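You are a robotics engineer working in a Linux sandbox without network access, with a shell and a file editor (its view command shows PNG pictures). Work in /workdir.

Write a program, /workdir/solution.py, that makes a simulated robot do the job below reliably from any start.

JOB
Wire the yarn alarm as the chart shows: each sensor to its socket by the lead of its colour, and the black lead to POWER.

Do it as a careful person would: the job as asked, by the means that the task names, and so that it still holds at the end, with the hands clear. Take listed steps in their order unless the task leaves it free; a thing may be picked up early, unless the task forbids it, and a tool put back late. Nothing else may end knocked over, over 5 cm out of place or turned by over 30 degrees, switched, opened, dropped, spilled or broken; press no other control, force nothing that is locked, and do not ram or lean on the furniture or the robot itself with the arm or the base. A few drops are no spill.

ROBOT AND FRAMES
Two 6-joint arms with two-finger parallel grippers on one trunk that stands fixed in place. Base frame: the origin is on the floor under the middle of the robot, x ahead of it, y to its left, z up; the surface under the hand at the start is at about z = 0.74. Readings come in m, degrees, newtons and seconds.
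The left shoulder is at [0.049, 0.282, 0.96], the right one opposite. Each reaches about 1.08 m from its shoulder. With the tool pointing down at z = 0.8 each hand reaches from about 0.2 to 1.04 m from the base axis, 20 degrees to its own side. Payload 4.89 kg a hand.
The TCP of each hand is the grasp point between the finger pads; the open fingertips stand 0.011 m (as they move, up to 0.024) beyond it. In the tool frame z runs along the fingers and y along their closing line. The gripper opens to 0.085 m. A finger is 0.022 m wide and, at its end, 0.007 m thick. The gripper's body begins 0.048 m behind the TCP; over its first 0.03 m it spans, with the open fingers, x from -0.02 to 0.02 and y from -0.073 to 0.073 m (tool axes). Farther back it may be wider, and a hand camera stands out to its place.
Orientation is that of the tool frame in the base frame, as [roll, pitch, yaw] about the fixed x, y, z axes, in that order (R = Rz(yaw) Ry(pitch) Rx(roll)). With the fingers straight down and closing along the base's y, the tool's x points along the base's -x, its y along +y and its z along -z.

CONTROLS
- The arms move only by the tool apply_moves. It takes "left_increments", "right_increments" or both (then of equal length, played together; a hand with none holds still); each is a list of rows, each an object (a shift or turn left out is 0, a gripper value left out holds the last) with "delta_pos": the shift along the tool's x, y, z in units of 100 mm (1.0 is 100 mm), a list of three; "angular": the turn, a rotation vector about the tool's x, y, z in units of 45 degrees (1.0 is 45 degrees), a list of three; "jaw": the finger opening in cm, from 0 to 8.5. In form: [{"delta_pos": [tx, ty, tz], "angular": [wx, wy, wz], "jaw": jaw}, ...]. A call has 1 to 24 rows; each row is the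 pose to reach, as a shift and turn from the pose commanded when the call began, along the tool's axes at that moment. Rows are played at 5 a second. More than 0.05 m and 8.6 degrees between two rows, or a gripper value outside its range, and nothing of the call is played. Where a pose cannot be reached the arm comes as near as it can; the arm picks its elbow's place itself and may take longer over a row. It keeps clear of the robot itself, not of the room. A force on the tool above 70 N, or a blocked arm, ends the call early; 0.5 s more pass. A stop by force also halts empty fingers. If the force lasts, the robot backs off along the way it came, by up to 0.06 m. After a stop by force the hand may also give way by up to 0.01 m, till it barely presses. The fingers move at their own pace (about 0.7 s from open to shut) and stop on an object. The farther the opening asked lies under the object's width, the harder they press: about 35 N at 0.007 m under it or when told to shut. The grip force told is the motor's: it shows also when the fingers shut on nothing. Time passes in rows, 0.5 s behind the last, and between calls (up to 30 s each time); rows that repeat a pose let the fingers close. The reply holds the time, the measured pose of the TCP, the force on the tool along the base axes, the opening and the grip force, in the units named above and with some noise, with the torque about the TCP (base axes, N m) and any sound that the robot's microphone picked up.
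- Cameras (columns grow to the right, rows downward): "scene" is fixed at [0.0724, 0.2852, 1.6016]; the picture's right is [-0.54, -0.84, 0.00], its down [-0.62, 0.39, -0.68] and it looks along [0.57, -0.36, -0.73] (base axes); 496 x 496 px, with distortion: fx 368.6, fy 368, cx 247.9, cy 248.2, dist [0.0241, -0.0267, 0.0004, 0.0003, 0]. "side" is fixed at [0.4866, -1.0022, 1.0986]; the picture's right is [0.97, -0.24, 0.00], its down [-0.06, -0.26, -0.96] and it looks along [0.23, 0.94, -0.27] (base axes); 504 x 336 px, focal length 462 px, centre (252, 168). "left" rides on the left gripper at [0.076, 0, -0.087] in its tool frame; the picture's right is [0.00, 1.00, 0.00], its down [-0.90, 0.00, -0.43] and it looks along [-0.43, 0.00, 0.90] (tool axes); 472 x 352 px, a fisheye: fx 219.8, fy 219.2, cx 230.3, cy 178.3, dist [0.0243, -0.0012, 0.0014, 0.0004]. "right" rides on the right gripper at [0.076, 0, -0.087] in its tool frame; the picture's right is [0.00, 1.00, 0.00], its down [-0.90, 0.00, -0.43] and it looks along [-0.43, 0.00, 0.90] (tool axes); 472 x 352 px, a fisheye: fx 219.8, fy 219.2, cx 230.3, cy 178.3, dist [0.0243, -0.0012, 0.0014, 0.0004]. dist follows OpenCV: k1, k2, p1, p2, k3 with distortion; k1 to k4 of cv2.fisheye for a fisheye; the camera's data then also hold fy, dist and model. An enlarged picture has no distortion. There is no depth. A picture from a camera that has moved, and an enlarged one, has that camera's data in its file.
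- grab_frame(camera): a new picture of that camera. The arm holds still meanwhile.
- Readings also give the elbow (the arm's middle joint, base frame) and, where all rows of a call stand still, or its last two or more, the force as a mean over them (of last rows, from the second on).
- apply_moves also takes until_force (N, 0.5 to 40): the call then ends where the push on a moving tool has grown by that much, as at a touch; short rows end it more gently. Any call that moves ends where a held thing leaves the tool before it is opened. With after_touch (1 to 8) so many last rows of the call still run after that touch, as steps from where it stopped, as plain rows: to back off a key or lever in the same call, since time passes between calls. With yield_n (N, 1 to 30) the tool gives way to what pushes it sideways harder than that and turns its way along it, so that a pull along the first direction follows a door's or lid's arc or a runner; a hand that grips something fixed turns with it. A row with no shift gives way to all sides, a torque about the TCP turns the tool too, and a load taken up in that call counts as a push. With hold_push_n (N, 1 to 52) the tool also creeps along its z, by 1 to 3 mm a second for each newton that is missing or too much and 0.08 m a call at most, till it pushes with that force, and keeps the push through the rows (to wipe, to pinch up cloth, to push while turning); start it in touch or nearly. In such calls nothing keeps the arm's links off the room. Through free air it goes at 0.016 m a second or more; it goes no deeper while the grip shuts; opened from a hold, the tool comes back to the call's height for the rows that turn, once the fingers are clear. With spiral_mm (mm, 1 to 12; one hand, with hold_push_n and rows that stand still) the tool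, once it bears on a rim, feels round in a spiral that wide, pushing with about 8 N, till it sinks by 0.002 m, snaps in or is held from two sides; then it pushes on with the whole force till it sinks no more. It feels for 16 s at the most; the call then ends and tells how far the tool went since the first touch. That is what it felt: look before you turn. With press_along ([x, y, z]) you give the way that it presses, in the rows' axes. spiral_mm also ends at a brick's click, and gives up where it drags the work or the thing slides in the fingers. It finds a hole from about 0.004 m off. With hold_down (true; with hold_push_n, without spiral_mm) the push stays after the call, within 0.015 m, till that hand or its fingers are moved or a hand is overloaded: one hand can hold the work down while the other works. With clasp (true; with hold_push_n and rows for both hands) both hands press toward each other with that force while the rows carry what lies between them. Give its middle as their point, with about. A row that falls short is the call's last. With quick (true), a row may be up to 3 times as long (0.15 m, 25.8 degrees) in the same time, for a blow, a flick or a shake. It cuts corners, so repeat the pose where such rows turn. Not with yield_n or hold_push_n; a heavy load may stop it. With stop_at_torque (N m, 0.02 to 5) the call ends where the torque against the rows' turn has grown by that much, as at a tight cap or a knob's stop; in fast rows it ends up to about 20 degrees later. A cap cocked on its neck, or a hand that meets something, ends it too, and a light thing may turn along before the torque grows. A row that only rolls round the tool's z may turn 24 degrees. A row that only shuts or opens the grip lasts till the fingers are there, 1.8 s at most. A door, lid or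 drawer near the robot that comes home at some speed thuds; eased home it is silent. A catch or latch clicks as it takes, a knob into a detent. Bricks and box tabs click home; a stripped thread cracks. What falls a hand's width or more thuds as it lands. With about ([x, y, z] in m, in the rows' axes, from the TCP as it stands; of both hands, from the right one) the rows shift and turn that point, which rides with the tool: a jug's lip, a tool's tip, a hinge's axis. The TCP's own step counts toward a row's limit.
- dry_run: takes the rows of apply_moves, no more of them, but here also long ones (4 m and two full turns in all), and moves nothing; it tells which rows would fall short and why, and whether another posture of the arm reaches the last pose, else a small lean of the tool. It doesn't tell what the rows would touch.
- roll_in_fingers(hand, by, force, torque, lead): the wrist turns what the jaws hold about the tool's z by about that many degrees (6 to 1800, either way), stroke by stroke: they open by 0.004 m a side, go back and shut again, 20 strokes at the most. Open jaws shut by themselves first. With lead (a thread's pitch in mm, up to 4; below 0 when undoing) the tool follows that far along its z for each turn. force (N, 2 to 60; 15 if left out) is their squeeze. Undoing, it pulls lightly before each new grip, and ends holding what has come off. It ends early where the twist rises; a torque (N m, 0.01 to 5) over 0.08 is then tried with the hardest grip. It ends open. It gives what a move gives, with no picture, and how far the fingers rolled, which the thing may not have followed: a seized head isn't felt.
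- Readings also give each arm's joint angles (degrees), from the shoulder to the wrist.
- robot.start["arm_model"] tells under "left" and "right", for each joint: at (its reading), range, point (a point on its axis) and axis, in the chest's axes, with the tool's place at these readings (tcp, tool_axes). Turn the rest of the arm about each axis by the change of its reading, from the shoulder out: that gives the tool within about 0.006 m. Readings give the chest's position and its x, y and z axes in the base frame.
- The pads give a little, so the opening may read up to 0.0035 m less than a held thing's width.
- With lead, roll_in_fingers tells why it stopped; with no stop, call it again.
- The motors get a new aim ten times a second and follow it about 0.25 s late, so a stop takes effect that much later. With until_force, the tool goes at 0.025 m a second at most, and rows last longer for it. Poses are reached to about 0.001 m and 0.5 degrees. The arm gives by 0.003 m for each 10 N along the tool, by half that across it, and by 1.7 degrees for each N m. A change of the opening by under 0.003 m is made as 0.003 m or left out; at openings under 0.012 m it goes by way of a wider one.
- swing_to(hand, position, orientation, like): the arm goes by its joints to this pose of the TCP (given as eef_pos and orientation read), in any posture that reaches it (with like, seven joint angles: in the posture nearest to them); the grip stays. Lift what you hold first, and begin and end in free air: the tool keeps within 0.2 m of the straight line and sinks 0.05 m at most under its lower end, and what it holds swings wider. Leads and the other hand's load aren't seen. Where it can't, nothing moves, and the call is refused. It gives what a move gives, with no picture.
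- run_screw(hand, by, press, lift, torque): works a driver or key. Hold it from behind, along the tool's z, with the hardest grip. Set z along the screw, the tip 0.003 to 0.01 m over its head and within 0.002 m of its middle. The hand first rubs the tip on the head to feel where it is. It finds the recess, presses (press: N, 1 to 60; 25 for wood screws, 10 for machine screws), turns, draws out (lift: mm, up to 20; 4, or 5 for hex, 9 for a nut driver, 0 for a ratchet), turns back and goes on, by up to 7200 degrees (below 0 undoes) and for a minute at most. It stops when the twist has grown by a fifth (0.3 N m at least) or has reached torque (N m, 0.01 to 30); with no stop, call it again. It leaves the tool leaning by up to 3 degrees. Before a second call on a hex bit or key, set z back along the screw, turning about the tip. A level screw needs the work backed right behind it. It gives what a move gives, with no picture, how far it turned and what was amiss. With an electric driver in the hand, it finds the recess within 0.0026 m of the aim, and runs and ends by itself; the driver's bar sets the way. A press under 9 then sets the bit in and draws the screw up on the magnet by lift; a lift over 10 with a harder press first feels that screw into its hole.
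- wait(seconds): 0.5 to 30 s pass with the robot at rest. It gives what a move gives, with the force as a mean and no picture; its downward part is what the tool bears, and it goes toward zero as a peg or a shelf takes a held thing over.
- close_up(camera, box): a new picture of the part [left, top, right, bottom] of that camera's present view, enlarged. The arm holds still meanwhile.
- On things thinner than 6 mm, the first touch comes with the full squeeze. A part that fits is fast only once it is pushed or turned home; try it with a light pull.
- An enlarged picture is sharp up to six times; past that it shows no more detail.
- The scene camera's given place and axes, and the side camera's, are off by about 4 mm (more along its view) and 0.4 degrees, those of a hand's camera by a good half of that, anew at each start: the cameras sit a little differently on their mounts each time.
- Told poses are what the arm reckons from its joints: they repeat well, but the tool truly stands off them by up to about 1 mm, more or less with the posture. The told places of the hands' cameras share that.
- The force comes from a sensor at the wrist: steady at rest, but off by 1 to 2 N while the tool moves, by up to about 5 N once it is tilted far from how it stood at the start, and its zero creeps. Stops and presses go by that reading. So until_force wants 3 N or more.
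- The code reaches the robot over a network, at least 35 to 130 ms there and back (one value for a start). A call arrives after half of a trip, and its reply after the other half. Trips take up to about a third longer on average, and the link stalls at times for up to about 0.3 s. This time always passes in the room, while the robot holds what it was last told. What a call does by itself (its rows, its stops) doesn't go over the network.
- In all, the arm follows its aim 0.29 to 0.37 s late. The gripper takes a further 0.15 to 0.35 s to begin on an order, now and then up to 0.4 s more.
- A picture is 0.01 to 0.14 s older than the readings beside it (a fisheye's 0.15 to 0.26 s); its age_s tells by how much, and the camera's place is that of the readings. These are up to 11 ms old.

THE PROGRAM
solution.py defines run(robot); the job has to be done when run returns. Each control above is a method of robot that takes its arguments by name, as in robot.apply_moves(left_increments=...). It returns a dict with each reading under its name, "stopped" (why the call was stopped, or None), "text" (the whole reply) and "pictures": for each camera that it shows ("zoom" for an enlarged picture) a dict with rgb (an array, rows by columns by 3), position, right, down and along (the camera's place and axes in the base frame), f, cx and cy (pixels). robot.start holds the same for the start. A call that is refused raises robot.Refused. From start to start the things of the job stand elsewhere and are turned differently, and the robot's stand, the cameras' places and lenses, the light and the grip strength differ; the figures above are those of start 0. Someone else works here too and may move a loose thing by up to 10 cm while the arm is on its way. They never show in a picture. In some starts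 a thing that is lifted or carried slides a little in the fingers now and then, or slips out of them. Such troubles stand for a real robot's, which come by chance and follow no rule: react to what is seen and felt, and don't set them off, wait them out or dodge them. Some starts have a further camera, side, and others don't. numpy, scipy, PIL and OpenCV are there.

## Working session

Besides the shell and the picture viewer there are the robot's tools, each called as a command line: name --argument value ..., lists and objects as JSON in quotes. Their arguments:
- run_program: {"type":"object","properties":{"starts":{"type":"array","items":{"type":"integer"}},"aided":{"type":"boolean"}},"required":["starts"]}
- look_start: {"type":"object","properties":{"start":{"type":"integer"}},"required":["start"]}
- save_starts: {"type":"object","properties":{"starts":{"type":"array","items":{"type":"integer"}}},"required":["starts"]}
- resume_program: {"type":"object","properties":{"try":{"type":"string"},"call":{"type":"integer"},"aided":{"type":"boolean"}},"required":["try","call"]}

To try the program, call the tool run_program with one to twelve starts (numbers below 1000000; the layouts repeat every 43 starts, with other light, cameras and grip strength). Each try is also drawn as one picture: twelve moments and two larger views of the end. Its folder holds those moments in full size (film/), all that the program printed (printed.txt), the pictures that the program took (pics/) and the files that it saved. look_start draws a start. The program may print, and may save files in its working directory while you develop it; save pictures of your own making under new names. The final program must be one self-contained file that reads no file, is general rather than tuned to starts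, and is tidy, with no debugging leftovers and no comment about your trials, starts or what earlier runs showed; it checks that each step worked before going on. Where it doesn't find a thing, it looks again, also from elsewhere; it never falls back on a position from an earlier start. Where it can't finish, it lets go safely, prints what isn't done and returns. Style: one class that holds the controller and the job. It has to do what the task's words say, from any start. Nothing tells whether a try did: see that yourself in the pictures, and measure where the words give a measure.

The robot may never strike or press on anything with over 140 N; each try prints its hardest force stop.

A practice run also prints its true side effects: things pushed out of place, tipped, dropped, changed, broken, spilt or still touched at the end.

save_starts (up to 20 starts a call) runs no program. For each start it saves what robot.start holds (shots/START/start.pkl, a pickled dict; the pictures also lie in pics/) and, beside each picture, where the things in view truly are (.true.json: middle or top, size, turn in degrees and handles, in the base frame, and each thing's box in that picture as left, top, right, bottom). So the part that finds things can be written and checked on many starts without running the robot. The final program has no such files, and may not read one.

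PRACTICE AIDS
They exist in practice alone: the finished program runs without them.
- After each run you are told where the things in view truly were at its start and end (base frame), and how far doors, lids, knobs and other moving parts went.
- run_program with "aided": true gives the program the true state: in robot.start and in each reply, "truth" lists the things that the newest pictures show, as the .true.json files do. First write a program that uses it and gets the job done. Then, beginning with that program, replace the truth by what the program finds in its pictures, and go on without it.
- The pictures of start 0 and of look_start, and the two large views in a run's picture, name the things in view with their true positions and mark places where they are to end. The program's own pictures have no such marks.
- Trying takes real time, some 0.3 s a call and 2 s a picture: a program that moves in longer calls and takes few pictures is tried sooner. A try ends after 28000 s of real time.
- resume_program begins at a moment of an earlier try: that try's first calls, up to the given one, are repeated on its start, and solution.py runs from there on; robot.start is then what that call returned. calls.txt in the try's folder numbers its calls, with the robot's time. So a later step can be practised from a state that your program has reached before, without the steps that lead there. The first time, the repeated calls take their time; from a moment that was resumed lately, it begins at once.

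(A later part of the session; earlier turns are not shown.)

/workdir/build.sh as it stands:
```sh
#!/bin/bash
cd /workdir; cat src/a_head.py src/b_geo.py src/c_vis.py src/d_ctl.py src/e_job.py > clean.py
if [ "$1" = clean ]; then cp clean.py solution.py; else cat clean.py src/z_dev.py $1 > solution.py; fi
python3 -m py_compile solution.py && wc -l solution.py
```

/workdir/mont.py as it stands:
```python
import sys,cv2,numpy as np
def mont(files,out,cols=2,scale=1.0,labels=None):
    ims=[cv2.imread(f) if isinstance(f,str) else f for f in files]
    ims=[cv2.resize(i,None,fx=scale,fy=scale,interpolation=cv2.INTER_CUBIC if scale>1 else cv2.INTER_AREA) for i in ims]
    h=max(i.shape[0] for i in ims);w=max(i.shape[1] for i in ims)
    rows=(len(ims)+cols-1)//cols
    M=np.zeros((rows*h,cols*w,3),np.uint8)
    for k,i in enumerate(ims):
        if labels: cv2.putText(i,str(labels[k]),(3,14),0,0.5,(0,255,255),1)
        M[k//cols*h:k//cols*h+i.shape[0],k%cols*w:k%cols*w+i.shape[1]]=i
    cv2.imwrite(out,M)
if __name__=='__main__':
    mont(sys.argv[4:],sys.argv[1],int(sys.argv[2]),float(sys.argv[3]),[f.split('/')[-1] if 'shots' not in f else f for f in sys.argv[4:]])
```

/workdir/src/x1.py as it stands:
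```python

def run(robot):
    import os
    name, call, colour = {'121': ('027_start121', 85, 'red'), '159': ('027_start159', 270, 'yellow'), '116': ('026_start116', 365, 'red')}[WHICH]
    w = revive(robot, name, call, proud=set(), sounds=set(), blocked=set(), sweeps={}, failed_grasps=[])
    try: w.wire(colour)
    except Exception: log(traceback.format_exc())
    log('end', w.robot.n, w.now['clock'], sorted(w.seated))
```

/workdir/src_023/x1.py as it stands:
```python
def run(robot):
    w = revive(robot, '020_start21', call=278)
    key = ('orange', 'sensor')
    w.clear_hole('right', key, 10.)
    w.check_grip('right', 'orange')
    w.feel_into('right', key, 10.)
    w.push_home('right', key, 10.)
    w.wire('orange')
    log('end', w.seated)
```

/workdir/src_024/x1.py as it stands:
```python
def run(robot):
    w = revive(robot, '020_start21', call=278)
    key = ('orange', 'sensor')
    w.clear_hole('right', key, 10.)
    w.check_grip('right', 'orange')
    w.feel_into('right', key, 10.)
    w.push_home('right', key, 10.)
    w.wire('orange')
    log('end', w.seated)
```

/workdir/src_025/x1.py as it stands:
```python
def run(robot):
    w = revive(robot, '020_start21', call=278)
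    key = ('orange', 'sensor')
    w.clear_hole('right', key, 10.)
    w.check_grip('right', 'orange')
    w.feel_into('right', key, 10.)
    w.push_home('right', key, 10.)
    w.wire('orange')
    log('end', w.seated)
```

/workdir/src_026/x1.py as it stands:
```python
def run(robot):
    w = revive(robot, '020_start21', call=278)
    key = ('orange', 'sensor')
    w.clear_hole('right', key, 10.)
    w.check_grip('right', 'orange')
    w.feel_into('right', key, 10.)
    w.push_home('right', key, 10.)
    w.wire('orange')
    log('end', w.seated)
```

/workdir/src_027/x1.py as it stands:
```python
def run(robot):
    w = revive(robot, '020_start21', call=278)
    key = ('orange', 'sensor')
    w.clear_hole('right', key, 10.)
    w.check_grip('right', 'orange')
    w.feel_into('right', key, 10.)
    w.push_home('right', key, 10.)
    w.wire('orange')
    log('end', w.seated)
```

```bash
cd /workdir; cut -c1-190 runs/028_start121/log.txt | head -40; ./build.sh src/x1.py && echo "WHICH='159'" >> solution.py
```

```text
#0 t=153 pick_up red
      fit 1 moved [ 0.6  1.4 -0. ] turn 0.1 shown 1.00 [ 0.7073 -0.1609  0.7464] [ 0.9399  0.3413 -0.0023]
      fit 1 moved [ 0.8 -1.2 -0.7] turn 2.6 shown 1.00 [ 0.6803 -0.1422  0.7457] [ 0.3671  0.9295 -0.0354]
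   plugs [([0.028, -0.212, 0.006], 20, True), ([0.001, -0.193, 0.006], 68, True)] -> ('right', array([ 0.001, -0.193,  0.006]), (55.0, 1, 0, np.True_))
      fit 2 moved [ 0.1 -1.1  1.3] turn 2.8 shown 1.00 [ 0.6804 -0.1432  0.7471] [ 0.3503  0.9331 -0.0814]
   #17 right 4 | stopped in row 8 (right hand): F | None [0.6696, -0.1724, 0.7751] F [0.3, 0.0, 1.1] 0.0245
   #21 right 4 |  | None [0.6798, -0.1443, 0.7685] F [0.4, 0.4, 0.3] 0.0245
   #22 right 8 |  | None [0.6696, -0.172, 0.7688] F [0.6, 1.2, 0.8] 0.0245
      fit 1 moved [ 0.5 -0.2  0. ] turn 0.1 shown 0.36 [ 0.6808 -0.1438  0.7871] [ 0.3535  0.9319 -0.0817]
      fit 1 moved [ 0.4 -0.2  0. ] turn 0.1 shown 0.43 [ 0.6794 -0.1475  0.7874] [ 0.354   0.9317 -0.0818]
      fit 1 moved [ 0.5 -0.2  0. ] turn 0.0 shown 0.21 [ 0.6823 -0.1401  0.7868] [ 0.3525  0.9323 -0.0816]
      fit 1 moved [-0.3 -1.8 -0.1] turn 0.7 shown 0.96 [ 0.6773 -0.1529  0.7876] [ 0.3509  0.9318 -0.0927]
      fit 1 moved [ 0.6 -0.2  0. ] turn 0.0 shown 0.14 [ 0.6838 -0.1364  0.7864] [ 0.3522  0.9324 -0.0815]
   #25 grip right [-5.5  0.4 29.3] ang 29.8 POOR 0.0129 
#25 t=195 put_down right
   #29 right 4 |  | None [0.6781, -0.2599, 0.7704] F [-0.4, 0.8, 0.5] 0.0129
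#31 t=206 pick_up red
      fit 1 moved [ 1.7 -0.8 -0.1] turn 4.5 shown 1.00 [ 0.7036 -0.1759  0.7463] [ 0.7006  0.7136 -0.0043]
      fit 1 moved [-0.3  0.8  0.1] turn 0.6 shown 1.00 [ 0.6866 -0.2344  0.7465] [0.164  0.9865 0.0001]
   plugs [([0.024, -0.227, 0.006], 46, False), ([0.007, -0.286, 0.007], 81, False)] -> ('right', array([ 0.024, -0.227,  0.006]), (55.0, 1, 0, np.False_))
      fit 2 moved [ 0.1 -1.1  0.5] turn 2.2 shown 1.00 [ 0.7037 -0.177   0.7468] [ 0.6915  0.7212 -0.041 ]
   #49 right 4 |  | None [0.6824, -0.1999, 0.7644] F [0.3, -0.2, 0.9] 0.0241
      fit 1 moved [ 0.3 -0.  -0.1] turn 0.3 shown 1.00 [ 0.704  -0.1772  0.7868] [ 0.6847  0.7275 -0.045 ]
   #52 grip right [ 3.7  0.3 36. ] ang 32.6 ok 0.0129 
#52 t=239 take_other_end right red
      fit 2 moved [-0.6 -3.8  0.4] turn 9.6 shown 1.00 [ 0.7182 -0.2072  0.8892] [-0.0433  0.0963 -0.9944]
   hangs off [-1.  2. -1.] tilt 6 shown 1.00
      fit 2 moved [ 0.9 -0.6 -0.3] turn 2.5 shown 1.00 [ 0.7191 -0.2078  0.8888] [-0.0118  0.066  -0.9978]
      fit 1 moved [ 0.4  0.4 -0. ] turn 0.1 shown 1.00 [ 0.7191 -0.2078  0.8888] [-0.0128  0.0674 -0.9976]
   #69 grip left [10.7  0.5 31.7] ang 40.3 ok 0.0129 
#69 t=269 plug_in_next red
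      fit 1 moved [-0.3  0.5  1.3] turn 0.5 shown 0.96 [0.7908 0.1875 0.8211] [-0.0058  0.0004 -1.    ]
   #75 grip right [ 3.1  0.8 34.8] ang 33.1 ok 0.0129 
#76 t=285 feel_into right ('red', 'sensor') 10.0
   PECKS 1 ('red', 'sensor') right [[0.1, 5.1, 0.6], [0.5, -0.1, -2.6]]
#85 t=300 push_home right ('red', 'sensor') 10.0
   #86 right 28 |  | snap [0.7756, 0.1836, 0.8194] F [-0.9, -5.5, 22.9] 0.0129
   push True front h 48.9
      fit 1 moved [-0.3 -0.2 -1.2] turn 1.1 shown 1.00 [0.7912 0.1869 0.7907] [-0.0184 -0.002  -0.9998]
      fit 1 moved [-0.4 -0.2 -8.1] turn 1.0 shown 1.00 [0.7911 0.1869 0.7908] [-0.0176 -0.0024 -0.9998]
1386 solution.py
```

resume_program --try "027_start159" --call 270

```text
start 159: the program ran to its end; ended at 670 s after 96 calls; force stops 0; side effects: none; picture: runs/029_start159/film.png
truly, at the start (base frame, m): red lead middle [0.754, -0.256, 0.743]; red plug middle [0.729, -0.149, 0.746], turned 176.0 degrees; red plug middle [0.777, -0.149, 0.746], turned 21.0 degrees; yellow lead middle [1.032, 0.36, 0.743]; yellow plug middle [0.952, 0.284, 0.746], turned 133.0 degrees; yellow plug middle [0.992, 0.257, 0.746], turned 139.0 degrees; blue lead middle [0.731, 0.457, 0.743]; blue plug middle [0.721, 0.348, 0.746], turned 179.0 degrees; blue plug middle [0.768, 0.354, 0.746], turned 15.0 degrees; green lead middle [0.843, 0.506, 0.743]; green plug middle [0.845, 0.396, 0.746], turned 18.0 degrees; green plug middle [0.891, 0.408, 0.746], turned 174.0 degrees; orange lead middle [0.831, -0.314, 0.743]; orange plug middle [0.825, -0.205, 0.746], turned 164.0 degrees; orange plug middle [0.872, -0.212, 0.746], turned 151.0 degrees; power lead middle [0.925, -0.248, 0.742]
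truly, at the end (base frame, m): red lead middle [0.823, 0.255, 0.853]; red plug middle [0.891, 0.236, 0.801], turned 130.0 degrees; red plug middle [0.779, 0.166, 0.791], turned 22.0 degrees; yellow lead middle [0.855, 0.195, 0.89]; yellow plug middle [0.891, 0.168, 0.801], turned 95.0 degrees; yellow plug middle [0.779, 0.21, 0.791], turned 180.0 degrees; blue lead middle [0.731, 0.457, 0.743]; blue plug middle [0.721, 0.348, 0.746], turned 179.0 degrees; blue plug middle [0.768, 0.354, 0.746], turned 15.0 degrees; green lead middle [0.843, 0.506, 0.743]; green plug middle [0.844, 0.396, 0.747], turned 168.0 degrees; green plug middle [0.891, 0.408, 0.747], turned 39.0 degrees; orange lead middle [0.831, -0.314, 0.743]; orange plug middle [0.825, -0.205, 0.746], turned 165.0 degrees; orange plug middle [0.872, -0.212, 0.746], turned 151.0 degrees; power lead middle [0.925, -0.248, 0.742]
Setback: the other yellow plug does not hang free.
```

```bash
cd /workdir; cut -c1-170 runs/029_start159/log.txt | head -24; python3 mont.py v/a.png 4 0.9 $(ls runs/029_start159/pics/*.png | grep -v 000_ | head -8)
```

```text
#0 t=489 take_other_end left yellow
      fit 2 moved [5.4 2.4 2.8] turn 9.5 shown 0.57 [0.7975 0.2671 0.8917] [ 0.165   0.0063 -0.9863]
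   hangs off [ 58. -32.   2.] tilt 10 shown 0.57
!! Setback: the other yellow plug does not hang free.
#21 t=532 take_other_end left yellow
      fit 2 moved [-1.5  1.9  2.9] turn 8.2 shown 0.64 [0.787  0.2622 0.89  ] [ 0.2036 -0.0048 -0.9791]
   hangs off [ 47. -37.   0.] tilt 12 shown 0.64
      fit 2 moved [-1.5  2.2 -0.4] turn 7.8 shown 1.00 [0.6933 0.3077 0.8863] [ 0.0325 -0.0204 -0.9993]
   hangs off [-46.   8.  -3.] tilt 2 shown 1.00
      fit 2 moved [-0.7 -0.2  0.2] turn 3.3 shown 1.00 [0.6926 0.3075 0.8865] [ 0.0581  0.0317 -0.9978]
      fit 1 moved [ 0.4 -0.2 -0.2] turn 0.3 shown 1.00 [0.6931 0.3072 0.8863] [ 0.0621  0.035  -0.9975]
   #50 grip right [11.1 -0.4 30.6] ang 37.8 ok 0.0127 
#50 t=586 plug_in_next yellow
      fit 1 moved [ 0.2 -0.1  0.3] turn 0.2 shown 1.00 [0.892  0.1674 0.8204] [ 0.0051  0.0036 -1.    ]
   #56 grip right [10.8 -0.6 30.4] ang 37.7 ok 0.0127 
#57 t=599 feel_into right ('yellow', 'sensor') 50.0
   PECKS 1 ('yellow', 'sensor') right [[-3.5, 3.6, 0.4], [-0.5, -0.8, -2.8]]
#66 t=615 push_home right ('yellow', 'sensor') 50.0
   #67 right 28 |  | snap [0.8836, 0.1591, 0.8208] F [-2.5, -3.5, 25.0] 0.0127
   push True front h 50.5
      fit 1 moved [-0.3  0.  -1.4] turn 0.6 shown 1.00 [0.891  0.167  0.7903] [-0.003  -0.0095 -1.    ]
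      fit 1 moved [-0.3 -0.1 -8.4] turn 0.5 shown 1.00 [0.891  0.1669 0.7903] [-0.0013 -0.0092 -1.    ]
   standing 0.6
#74 t=632 plug_in_next yellow
```

View /workdir/v/a.png

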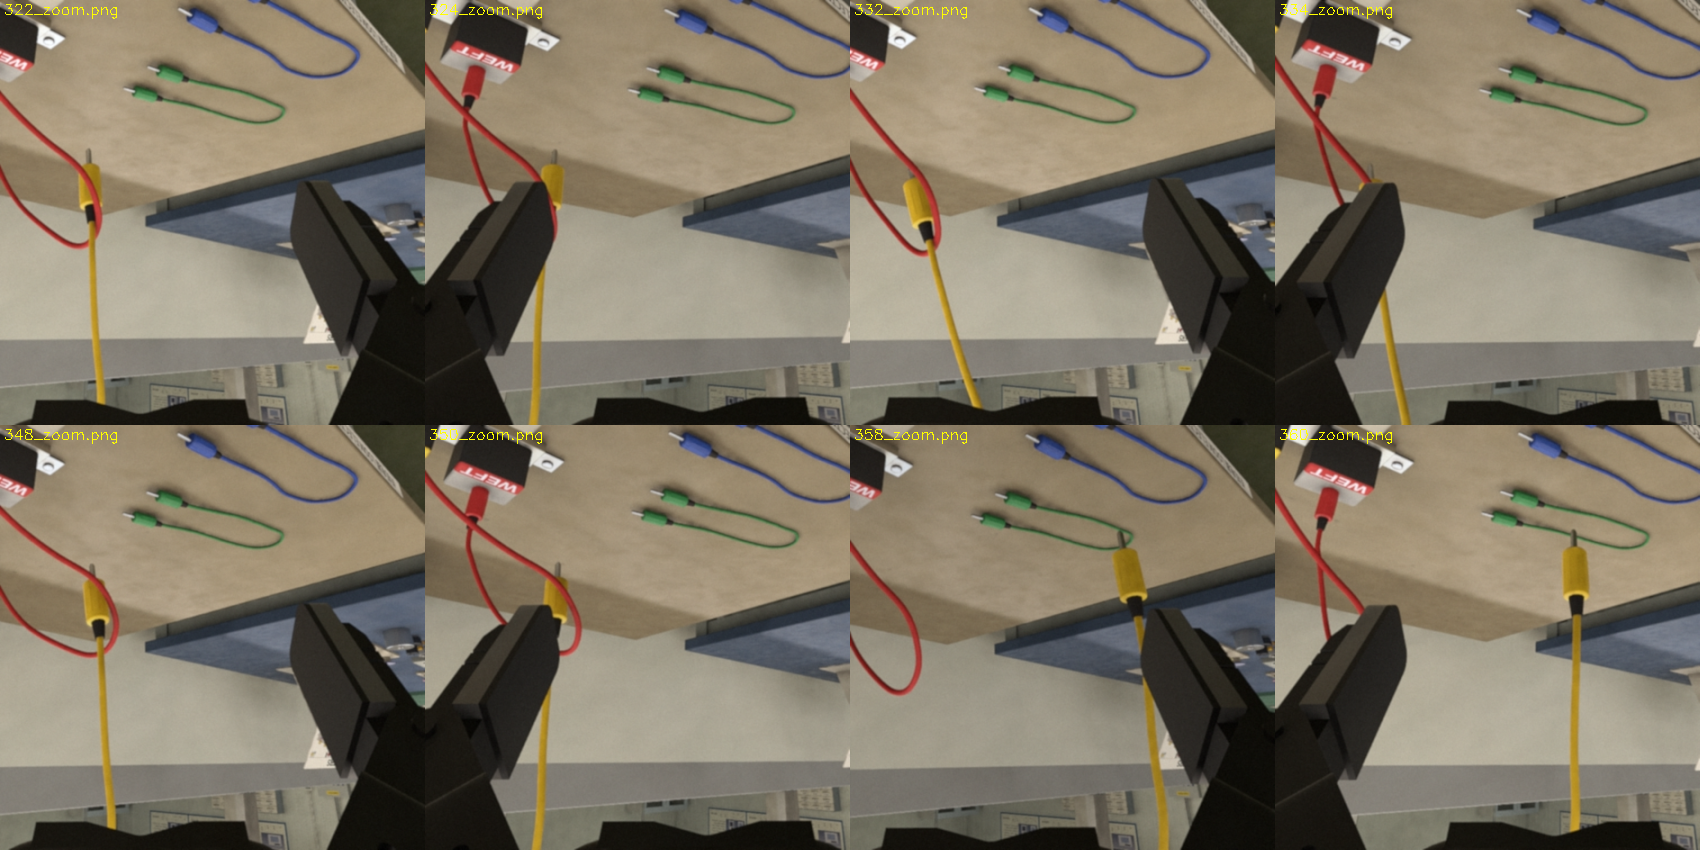

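```bash
cd /workdir && ls && cat build.sh && ./build.sh clean && wc solution.py
```

```text
__pycache__
build.sh
cal.pkl
cb.py
clean.py
dev.py
ev.sh
geo.py
good_022.py
good_024.py
good_026.py
kin.py
mont.py
ov.py
pics
pn.py
runs
shots
solution.py
src
src_020
src_022
src_023
src_024
src_025
src_026
src_027
start0
sub.py
t1.py
t2.py
t3.py
t4.py
t5.py
t6.py
t7.py
t_all.py
t_bundle.py
t_far.py
t_fing.py
t_hands.py
t_hang.py
t_peck.py
t_reach.py
t_tilt.py
tilt.pkl
tl.py
v
#!/bin/bash
cd /workdir; cat src/a_head.py src/b_geo.py src/c_vis.py src/d_ctl.py src/e_job.py > clean.py
if [ "$1" = clean ]; then cp clean.py solution.py; else cat clean.py src/z_dev.py $1 > solution.py; fi
python3 -m py_compile solution.py && wc -l solution.py
1288 solution.py
 1288  9115 73158 solution.py
```

```bash
cd /workdir && sed -n 1,470p clean.py
```

```text
"""Wire the yarn alarm as its chart shows.

The hand cameras find the sensors, the sockets and the chart, and the chart is read by matching its
numerals with those on the alarm box. Each lead is picked up by one plug; the other hand takes the
plug that then hangs below, and both plugs are pushed home, one after the other.
"""
from itertools import product

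import cv2
import numpy as np
from scipy.linalg import block_diag
from scipy.optimize import least_squares, linear_sum_assignment, minimize
from scipy.spatial.transform import Rotation

UP = np.array([0.0, 0.0, 1.0])
HANDS = ("left", "right")
SIDE = {"left": 1.0, "right": -1.0}
OTHER = {"left": "right", "right": "left"}

# Colours of the leads: hue and its tolerance (degrees), least saturation of a lead and of small print.
COLOURS = {"red": (-5, 16, 0.40, 0.15), "yellow": (51, 14, 0.45, 0.30), "green": (145, 28, 0.28, 0.12),
           "blue": (227, 18, 0.32, 0.14), "orange": (23, 11, 0.46, 0.32)}
LEADS = (*COLOURS, "black")  # in the order in which they are wired: power comes last
TABLE_TINT = (1.08, 1.0, 0.875)

# Sizes of the parts (m). A plug's place is the front of its barrel; its axis points along the pin.
BARREL_LENGTH, BARREL_RADIUS = 0.026, 0.0064
OUTLINE_STEPS = np.array([2, 3.5, 7, 10, 13, 16, 19, 23.5]) / 1000  # where its sides are measured
PIN_LENGTH, POWER_PIN_LENGTH = 0.014, 0.0095
SOCKET_PITCH, SENSOR_PITCH, ROW_GAP = 0.044, 0.068, 0.112
BOX_HEIGHT, SENSOR_HEIGHT, LABEL_TO_HOLE = 0.040, 0.050, 0.019
CHART_LEAN, CHART_ROWS, CHART_LINE = 30.0, 0.23 - 0.038 * np.arange(6), 0.17
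CHART_NUMERALS, CHART_WIDTH, CHART_HEIGHT = 0.135, 0.43, 0.31

# The gripper (tool axes) and how it works.
PAD_HALF_WIDTH, PAD_END = 0.011, 0.024
SIGHT = np.array([-0.1, 0.0, 1.0])  # where a hand camera sees past its own fingers
PLUG_LEAN = 35.0  # angle between the fingers and a held plug, so that the camera sees the pin
HANGING_LEAN = 38.0  # the same for a hanging plug, whose cable has to clear the back of the gripper
TABLE_HEIGHT, SAFE_HEIGHT = 0.74, 0.28  # the safe height over the table clears the finished leads
HANG_LENGTH, HANG_HEIGHT = 0.355, 0.15  # a hanging plug: how far under the held one, and over the table
TETHERED_HEIGHT = 0.24  # so high a plug may be carried while the other one is in its hole
CAPTURE, RIM = 0.001, 0.0017  # from so far off a pin slips into its hole, and from so far it dips at the rim
HOME = 0.0024  # a plug is home if its barrel is seen no higher than this over the hole
SETBACKS = 8  # after so many, a lead is left till the others are done

# Grasps of a lying plug and their costs: the fingers' lean (degrees), toward its pin (1) or its cable (-1),
# and their roll about it (degrees), which adds to the reach.
FLAT_GRASP = (90 - PLUG_LEAN, 1, 0)
GRASPS = {FLAT_GRASP: 0.0, (49, 1, 0): 0.5, (25, 1, 0): 3.0, (0, 1, 0): 3.2, (0, -1, 0): 3.4, (25, -1, 0): 3.4,
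          (45, -1, 0): 3.6, **dict.fromkeys(product((0, 20), (1, -1), (10, -10)), 5.0)}

# ---------------------------------------------------------------------------------------- geometry

def unit(v):
    v = np.asarray(v, float)
    return v / np.linalg.norm(v, axis=-1, keepdims=True)


def heading(azimuth):
    """The level direction at this angle (degrees) from the base's x."""
    a = np.radians(azimuth)
    return np.stack([np.cos(a), np.sin(a), np.zeros_like(a)], -1)


def azimuth_of(v):
    return float(np.degrees(np.arctan2(v[1], v[0])))


def leaning(azimuth, lean):
    """Tool axes: fingers down and leaning toward the azimuth, the camera on the side they come from."""
    ahead, t = heading(azimuth), np.radians(lean)
    z, x = ahead * np.sin(t) - UP * np.cos(t), -ahead * np.cos(t) - UP * np.sin(t)
    return np.stack([x, np.cross(z, x), z], 1)


def turn_between(a, b):
    """The shortest rotation that takes direction a to direction b."""
    return Rotation.align_vectors([b], [a])[0].as_matrix()


def off_segment(point, first, second):
    """The distance of a point from the straight piece between two others, seen from above."""
    offset, along = (point - first)[:2], (second - first)[:2]
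    return np.linalg.norm(offset - along * np.clip(offset @ along / (along @ along), 0, 1))


def grid(origin, first, second, along_first, along_second):
    """Points of a plane; rows run along the first direction, columns along the second."""
    return origin + along_first[:, None, None] * first + along_second[None, :, None] * second


def span(half, step):
    n = int(round(half / step))
    return np.arange(-n, n + 1) * step


def project(pic, points):
    """Pixels of base-frame points in a hand camera's picture, fisheye or enlarged."""
    d = np.asarray(points, float) - pic["position"]
    x, y, z = d @ pic["right"], d @ pic["down"], d @ pic["along"]
    if pic.get("model") == "fisheye":
        r = np.hypot(x, y) + 1e-12
        t = np.arctan2(r, z)
        scale = t * np.polyval([*pic["dist"][::-1], 1.0], t * t) / r
    else:
        scale = 1 / np.maximum(z, 1e-6)
    return np.stack([pic["f"] * x * scale + pic["cx"], pic.get("fy", pic["f"]) * y * scale + pic["cy"]], -1)


def in_view(pic, points):
    uv = project(pic, points)
    return np.all((uv >= 0) & (uv <= np.array(pic["rgb"].shape[1::-1]) - 1), -1)


def sample(pic, image, points):
    """Values of an image at a two-dimensional array of base-frame points; 0 outside the picture."""
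    uv = np.clip(project(pic, points), -9, 9999).astype(np.float32)
    return cv2.remap(image, uv[..., 0], uv[..., 1], cv2.INTER_LINEAR)


def remounted(pic, error):
    """The picture with its camera shifted and turned by an error of its mount (camera axes)."""
    axes = np.stack([pic["right"], pic["down"], pic["along"]], 1)
    right, down, along = (axes @ Rotation.from_rotvec(error[3:]).as_matrix()).T
    return {**pic, "position": pic["position"] + axes @ error[:3], "right": right, "down": down, "along": along}


# ------------------------------------------------------------------------------------------ vision

def ramp(value, middle, width):
    return np.clip((value - middle) / width + 0.5, 0, 1).astype(np.float32)


def grey(pic):
    return pic["rgb"].astype(np.float32).mean(2)


def likeness(pic, colour, printed=False):
    """How much each pixel looks like a lead (or small print) of this colour, from 0 to 1."""
    rgb = cv2.GaussianBlur(pic["rgb"].astype(np.float32) / 255, (0, 0), max(0.6, pic["f"] / 800))
    hue, saturation, value = cv2.split(cv2.cvtColor(rgb, cv2.COLOR_RGB2HSV))
    if colour == "black":
        dark = ramp(-value / np.percentile(value, 70), -0.62, 0.2) * ramp(-saturation * value, -0.12, 0.06)
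        warmth = cv2.GaussianBlur(rgb[..., 0] - rgb[..., 2], (0, 0), 1.0) / (value + 0.03)
        return dark if printed else dark * ramp(-warmth, -0.11, 0.1)
    middle, tolerance, *least = COLOURS[colour]
    off = np.abs((hue - middle + 180) % 360 - 180)
    return ramp(-off, -tolerance, 6) * ramp(saturation, least[printed], 0.12) * ramp(saturation * value, 0.022, 0.02)


def row_of(middle, yaw, pitch, count):
    """Places of a row of evenly spaced things, from the robot's left to its right."""
    return middle + np.outer((count - 1) / 2 - np.arange(count), heading(yaw + 90)) * pitch


def find_labels(pic, height):
    """The row of coloured sensor labels: its middle, its yaw and its colours from the left, or None."""
    maps, step, best = [likeness(pic, c, True) for c in COLOURS], 0.002, (0.0,)
    pitch = int(round(SENSOR_PITCH / step))
    for yaw in range(-20, 21, 2):
        plane = grid(np.array([0.8, 0, height]), heading(yaw), heading(yaw - 90), span(0.3, step), span(0.5, step))
        fill = np.array([cv2.blur(sample(pic, m, plane), (21, 7)) for m in maps]).clip(0)
        row = np.array([np.roll(fill, (2 - k) * pitch, 2) for k in range(5)])
        score = np.minimum(np.sqrt(row.max(0)).sum(0), np.sqrt(row.max(1)).sum(0))
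        i, j = np.unravel_index(score.argmax(), score.shape)
        if score[i, j] > best[0]:
            best = (score[i, j], plane[i, j], yaw, row[:, :, i, j])
    if best[0] < 2.5:
        return None
    return best[1], best[2], [list(COLOURS)[k] for k in linear_sum_assignment(-best[3])[1]]


def hole_contrast(pic, plane, step):
    """For each point of a level grid, how much darker it is than an even ring round it."""
    image = sample(pic, grey(pic), plane)
    r = np.hypot(*np.meshgrid(span(0.005, step), span(0.005, step)))
    core, ring = (r < 0.002) * 1.0, ((r > 0.0036) & (r < 0.005)) * 1.0
    inside = cv2.filter2D(image, -1, core / core.sum())
    around = cv2.filter2D(image, -1, ring / ring.sum())
    uneven = np.sqrt(np.maximum(cv2.filter2D(image * image, -1, ring / ring.sum()) - around ** 2, 0))
    return (around - inside - 2 * uneven) / (around + 1), image, inside, around


def find_hole(pic, guess, reach=0.006):
    """The middle of the dark hole near a guessed place, in the level plane through it, or None."""
    step = 0.00025
    plane = grid(guess, heading(0), heading(90), span(reach + 0.006, step), span(reach + 0.006, step))
    if not in_view(pic, plane).all():
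        return None
    contrast, image, inside, around = hole_contrast(pic, plane, step)
    contrast[np.linalg.norm(plane - guess, axis=-1) > reach] = -1
    at = np.unravel_index(contrast.argmax(), contrast.shape)
    if contrast[at] < 0.12:
        return None
    weight = np.clip(0.7 * around[at] + 0.3 * inside[at] - image, 0, None)
    weight *= np.linalg.norm(plane - plane[at], axis=-1) < 0.0036
    return (plane * weight[..., None]).sum((0, 1)) / weight.sum()


def find_hole_row(pic, middle, yaw, pitch, count):
    """Middle and yaw of the row of holes near a guess, or None."""
    step, best = 0.0005, (0.0,)
    for angle in yaw + span(4, 0.5):
        plane = grid(middle, heading(angle), heading(angle - 90), span(0.02, step), span(0.17, step))
        contrast = cv2.dilate(np.clip(hole_contrast(pic, plane, step)[0], 0, 0.3), np.ones((3, 3)))
        columns = plane.shape[1] // 2 + span(0.018 / step, 1)
        score = sum(contrast[:, columns + int(round((k - (count - 1) / 2) * pitch / step))] for k in range(count))
        score = cv2.GaussianBlur(score, (0, 0), 1.5)
        i, j = np.unravel_index(score.argmax(), score.shape)
        if score[i, j] > best[0]:
            best = (score[i, j], plane[i, columns[j]], angle)
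    return best[1:] if best[0] > 0.1 * count else None


def chart_axes(yaw):
    """Directions to the right along the chart and up its face."""
    t = np.radians(CHART_LEAN)
    return heading(yaw - 90), heading(yaw) * np.sin(t) + UP * np.cos(t)


def find_chart(pic, guess, yaw, reach, turn):
    """The chart's foot, its yaw and its rows' colours from the top, by its coloured lines, or None."""
    maps = [cv2.GaussianBlur(likeness(pic, c, True), (0, 0), pic["f"] * 0.005) for c in LEADS]

    def lines(feet, angle):
        right, up = chart_axes(angle)
        points = grid(np.zeros(3), up, right, CHART_ROWS, np.linspace(-0.5, 0.5, 13) * CHART_LINE)
        on, off = (feet[:, None] + (points + up * lift).reshape(-1, 3) for lift in (0, -0.009))
        fill = [np.maximum(sample(pic, m, on) - sample(pic, m, off), 0) for m in maps]
        return np.array(fill).reshape(6, len(feet), 6, -1).mean(3)

    def score(feet, angle):
        return lines(feet, angle).max(2).sum(0)

    feet = grid(guess, heading(0), heading(90), span(reach, 0.005), span(reach, 0.02)).reshape(-1, 3)
    tried = [(score(feet, angle), angle) for angle in yaw + span(turn, 3)]
    scores, angle = max(tried, key=lambda t: t[0].max())
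    foot = feet[scores.argmax()]
    fit = minimize(lambda v: -score((foot + [v[0] / 200, v[1] / 100, 0])[None], angle + v[2])[0], np.zeros(3),
                   method="Nelder-Mead", options={"initial_simplex": np.vstack([np.zeros(3), np.eye(3)])}).x
    foot, angle = foot + [fit[0] / 200, fit[1] / 100, 0], angle + fit[2]
    fill = lines(foot[None], angle)[:, 0].T
    order = linear_sum_assignment(-fill)[1]
    if np.sort(fill[np.arange(6), order])[1] < 0.15:
        return None
    return foot, angle, [LEADS[k] for k in order]


def white_balance(pic, height):
    """Gains that give the table, which fills most of the picture, the same pale tint in any camera."""
    plane = grid(np.array([0.85, 0, height]), heading(0), heading(90), span(0.15, 0.005), span(0.45, 0.005))
    rgb = sample(pic, pic["rgb"].astype(np.float32), plane).reshape(-1, 3)
    rgb = rgb[rgb.min(1) > 40]
    gains = np.array(TABLE_TINT) / np.median(rgb / rgb[:, 1:2], 0)
    return (gains / gains.max()).astype(np.float32)


def glyph(pic, middle, right, up, half_width):
    """The dark print round a point of a plane, scaled to one height, as a unit vector, or None."""
    step = 0.0004
    plane = grid(middle, -up, right, span(0.015, step), span(half_width, step))
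    if not in_view(pic, plane).all():
        return None
    image = cv2.GaussianBlur(sample(pic, grey(pic), plane), (0, 0), 0.8)
    paper, darkest = np.percentile(image, 75), np.percentile(image[15:-15], 1)
    ink = np.clip((paper - image) / max(paper - darkest, 1), 0, 1)
    _, labels, boxes, _ = cv2.connectedComponentsWithStats((ink > 0.5).astype(np.uint8))
    level = len(ink) / 2
    parts = [k for k, (_, y, _, h, area) in enumerate(boxes)
             if k and y + 3 < level < y + h - 3 and h < len(ink) - 4 and area > 40]
    if not parts:
        return None
    ys, xs = np.nonzero(np.isin(labels, parts))
    scale = 24 / (np.ptp(ys) + 1)
    shift = np.array([24, 16]) - scale * np.array([xs.min() + xs.max(), ys.min() + ys.max()]) / 2
    ink *= cv2.dilate(np.isin(labels, parts).astype(np.uint8), np.ones((3, 3)))
    shape = cv2.warpAffine(ink, np.array([[scale, 0, shift[0]], [0, scale, shift[1]]]), (48, 32))
    shape = cv2.GaussianBlur(shape, (0, 0), 1.2).ravel()
    return unit(shape - shape.mean())


def find_plugs(pic, colour, plane, allowed=1.0, angles=range(0, 360, 10)):
    """Plugs that lie in the plane of a grid, best first: score, barrel's front and axis of each.

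    The angles are those of the pin, from the grid's first direction toward its second.
    """
    first, second = plane[1, 0] - plane[0, 0], plane[0, 1] - plane[0, 0]
    step = np.linalg.norm(first)
    dark = sample(pic, likeness(pic, "black", True), plane)
    tint = dark if colour == "black" else sample(pic, likeness(pic, colour), plane)
    x, y = np.meshgrid(span(0.028, step), span(0.028, step), indexing="ij")
    turns, scores = heading(np.array(angles, float)), []
    for c, s, _ in turns:
        along, across = x * c + y * s, np.abs(y * c - x * s)

        def mean(image, back, front, inner, outer):
            kernel = ((along > back) & (along < front) & (across >= inner) & (across < outer)).astype(np.float32)
            return cv2.filter2D(image, -1, kernel / kernel.sum(), borderType=cv2.BORDER_CONSTANT)

        score = mean(tint, -0.012, 0.012, 0, 0.0055) - 0.7 * mean(tint, -0.012, 0.012, 0.009, 0.013)
        score -= 0.5 * mean(tint, 0.016, 0.024, 0, 0.006)
        boot = mean(dark, -0.022, -0.015, 0, 0.0025) - mean(dark, 0.016, 0.026, 0, 0.0025)
        scores.append(score + 0.4 * boot * np.clip(score * 2, 0, 1))
    best, found = np.max(scores, 0) * allowed * in_view(pic, plane), []
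    while len(found) < 4 and best.max() > 0.7:
        at = np.unravel_index(best.argmax(), best.shape)
        c, s, _ = turns[np.argmax([score[at] for score in scores])]
        axis, side = (first * c + second * s) / step, (second * c - first * s) / step
        found.append((float(best[at]), plane[at] + axis * BARREL_LENGTH / 2, axis))
        best[np.hypot((plane - plane[at]) @ axis / 0.024, (plane - plane[at]) @ side / 0.011) < 1] = 0
    return found


def barrel_outline(front, axis, eye, with_back):
    """Points on a barrel's outline as seen from the eye, and the outline's normals there."""
    view = unit(eye - front + axis * BARREL_LENGTH / 2)
    side = unit(np.cross(axis, view))
    near = np.cross(side, axis)
    facing, rim = np.sign(axis @ view), BARREL_RADIUS - 0.0008
    points, tangents, outward = [], [], []
    for sign in (-1, 1):
        for back in OUTLINE_STEPS:
            points.append(front - axis * back + sign * side * BARREL_RADIUS)
            tangents.append(axis)
            outward.append(sign * side)
    arcs = [(front, axis, -facing * rim, rim, (-50, -42, -34, 34, 42, 50))]
    if with_back:
        bulge = 0.0038 if facing < 0 else rim
        arcs.append((front - axis * BARREL_LENGTH, -axis, bulge, bulge, (-25, -15, -5, 5, 15, 25)))
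    for middle, out, bulge, radius, angles in arcs:
        for a in np.radians(angles):
            points.append(middle + side * radius * np.sin(a) + near * bulge * np.cos(a))
            tangents.append(side * radius * np.cos(a) - near * bulge * np.sin(a))
            outward.append(out)
    normals = unit(np.cross(np.array(points) - eye, tangents))
    return np.array(points), normals * np.sign((normals * outward).sum(1))[:, None]


def fit_plug(pics, colour, front, axis, doubt, tilt_doubt, reach=0.005, frame=np.eye(3)):
    """Fit a barrel to its outline in some pictures, beginning at a guess.

    doubt is the guess's error along the frame's axes (m), tilt_doubt that of its axis about them (rad).
    Gives the barrel's front, its axis and the share of the outline that the worst picture shows.
    """
    maps = [-1.5 * np.log(grey(pic) + 10) if colour == "black" else likeness(pic, colour) for pic in pics]
    first_middle, first_axis = front - axis * BARREL_LENGTH / 2, axis
    middle, swell, step, shown = first_middle.copy(), np.zeros(2), 0.0001, 0.0
    ribbed = np.tile((OUTLINE_STEPS > 0.005) & (OUTLINE_STEPS < 0.022), 2)
    for window in (reach, reach, reach / 2, 0.002, 0.0015, 0.001):
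        rows, gaps, trust = [], [], []
        offsets = span(window + 0.001, step)
        for pic, tint in zip(pics, maps):
            points, normals = barrel_outline(middle + axis * BARREL_LENGTH / 2, axis, pic["position"], colour != "black")
            profiles = sample(pic, tint, points[:, None] + offsets[None, :, None] * normals[:, None])
            kernel = np.concatenate([np.linspace(0.5, 1.5, 10), [0], -np.linspace(1.5, 0.5, 10)])[None] / 10
            edges = cv2.filter2D(profiles, -1, kernel)[:, 10:-10]
            at = (edges * (1 - 0.3 * (offsets[10:-10] / window) ** 2)).argmax(1)
            widening = np.column_stack([np.ones(len(at)), np.append(ribbed, np.zeros(len(at) - len(ribbed)))])
            gaps.append(offsets[10 + at] - widening @ swell)
            trust.append((edges[np.arange(len(at)), at] > 0.3) & in_view(pic, points))
            rows.append(np.column_stack([normals, np.cross(points - middle, normals), widening]))
        matrix, gap, good = np.vstack(rows), np.concatenate(gaps), np.concatenate(trust)
        prior = block_diag((frame / doubt).T, (frame / tilt_doubt).T, np.eye(2) / 0.0003)
        back = np.concatenate([first_middle - middle, np.cross(axis, first_axis), 0.0002 - swell])
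        change = np.zeros(8)
        for spread in (window, window / 2, window / 4, window / 4):
            weight = good / np.hypot(1, (gap - matrix @ change) / spread) / 0.0003
            change = np.linalg.lstsq(np.vstack([matrix * weight[:, None], prior]),
                                     np.concatenate([gap * weight, prior @ back]), rcond=None)[0]
        middle, axis, swell = middle + change[:3], Rotation.from_rotvec(change[3:6]).apply(axis), swell + change[6:]
        shown = (good & (np.abs(gap - matrix @ change) < 0.0007)).reshape(len(pics), -1).mean(1).min()
    return middle + axis * BARREL_LENGTH / 2, axis, shown


def calibrate(sightings, rows):
    """Adjust both rows of holes and both cameras' mounts to all sightings of the holes.

    sightings holds hand, picture, hole numbers and pixels for each view; rows holds middle and yaw
    of the sockets and of the sensors. Gives the eleven holes and each hand's mount error.
    """
    def unpack(v):
        holes = np.vstack([row_of(middle + v[4 * k:4 * k + 3] * 0.02, yaw + 5 * v[4 * k + 3], pitch, count)
                           for k, ((middle, yaw), pitch, count)
                           in enumerate(zip(rows, (SOCKET_PITCH, SENSOR_PITCH), (6, 5)))])
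        mounts = v[8:20].reshape(2, 6) * np.repeat([0.002, 0.004], 3)
        return holes + v[20:53].reshape(11, 3) * 0.0001, dict(zip(HANDS, mounts)), v[53:].reshape(-1, 3) * 0.0004

    def misfit(v):
        holes, mounts, shifts = unpack(v)
        errors = [(project(remounted(pic, mounts[hand]), holes[numbers] + shift) - pixels).ravel() / pic["f"] / 0.0005
                  for (hand, pic, numbers, pixels), shift in zip(sightings, shifts)]
        return np.concatenate([*errors, v])

    return unpack(least_squares(misfit, np.zeros(53 + 3 * len(sightings)), loss="soft_l1").x)[:2]


# ------------------------------------------------------------------------------------- the program

class YarnAlarmWirer:
    """Controller and job. A step that fails raises RuntimeError, and the job goes on from what it then finds."""

    def __init__(self, robot):
        self.robot, self.now = robot, robot.start
        self.arms = {hand: self.measure_arm(hand) for hand in HANDS}
        self.cameras = {hand: self.camera_in_tool(hand) for hand in HANDS}
        self.mounts, self.gains = {}, {}  # hand -> the error of its camera's mount, and its white balance
        self.table = TABLE_HEIGHT
        self.origin, self.yaw, self.chart = None, 0.0, None
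        self.holes = {}  # (colour, "sensor" or "socket") -> mouth of the hole
        self.seated = set()  # keys of the holes that hold their plug
        self.proud = set()  # keys of the holes whose plug has come part of the way out
        self.blocked = set()  # keys of the holes into which the last push did not go home
        self.sweeps = {}  # key -> the directions in which cables have been swept off that hole
        self.sounds = set()  # "snap" or "pop", if a plug was lately heard to go in or to come out
        self.held = {}  # hand -> front and axis of its plug, in the tool's axes
        self.spoilt = set()  # hands whose grip has proved unfit for plugging in
        self.failed_grasps = []  # place and manner of the grasps that have failed on the present lead
        self.overviews = {}  # hand -> its last picture of its side of the table

    # ------------------------------------------------------------------------------------ arms

    def pose(self, hand):
        turn = Rotation.from_euler("xyz", self.now[f"{hand}_orientation"], degrees=True)
        return np.array(self.now[f"{hand}_eef_pos"]), turn.as_matrix()

    def force(self, hand):
        return np.array(self.now.get(f"{hand}_mean force", self.now[f"{hand}_wrist_force"]))

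    def measure_arm(self, hand):
        model, chest = self.now["arm_model"][hand], np.array(self.now["chest position"])
        points, axes = np.array(model["point"]) + chest, np.array(model["axis"])
        length = sum(np.linalg.norm(np.cross(points[b] - points[a], axes[1])) for a, b in ((1, 3), (3, 4)))
        return {"base": points[0], "length": length, "offset": (points[5] - points[0]) @ axes[1],
                "link": abs((points[6] - points[5]) @ axes[5]),
                "tool": abs((model["tcp"] + chest - points[5]) @ axes[6])}

    def wrist(self, hand, position, fingers):
        """The three wrist joints, from the tool back, and the direction of the link between the first two."""
        arm = self.arms[hand]
        last = position - arm["tool"] * fingers
        out = last - arm["base"]
        across = heading(azimuth_of(out) + 90 - np.degrees(np.arcsin(arm["offset"] / np.hypot(*out[:2]))))
        link = unit(np.cross(fingers, across))
        middle = last - arm["link"] * link
        return np.array([last, middle, middle - arm["offset"] * across]), link

    def spin(self, hand, position, axes):
        """The last joint's angle (rad) at a pose."""
        link = self.wrist(hand, position, axes[:, 2])[1]
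        return np.arctan2(np.cross(axes[:, 0], link) @ axes[:, 2], -link @ axes[:, 0])

    def reaches(self, hand, position, axes):
        arm, first = self.arms[hand], self.wrist(hand, position, axes[:, 2])[0][2]
        stretch = np.linalg.norm(first - arm["base"]) / arm["length"]
        return 0.3 < stretch < 0.975 and abs(self.spin(hand, position, axes)) < np.radians(165)

    def between(self, hand, start, goal, share):
        """A pose on the way from one to another, such that the last joint keeps off its stops."""
        position = start[0] + (goal[0] - start[0]) * share
        fingers = unit(start[1][:, 2] * (1 - share) + goal[1][:, 2] * share)
        spin = self.spin(hand, *start) * (1 - share) + self.spin(hand, *goal) * share
        link = self.wrist(hand, position, fingers)[1]
        x = -link * np.cos(spin) - np.cross(fingers, link) * np.sin(spin)
        return position, np.stack([x, np.cross(fingers, x), fingers], 1)

    def play(self, rows, **options):
        """Play rows for one hand or both, and make sure that held plugs are still held."""
        self.now = self.robot.apply_moves(**{f"{hand}_increments": r for hand, r in rows.items()}, **options)
        self.sounds.update(sound for sound in ("snap", "pop") if sound in str(self.now.get("heard")))
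```

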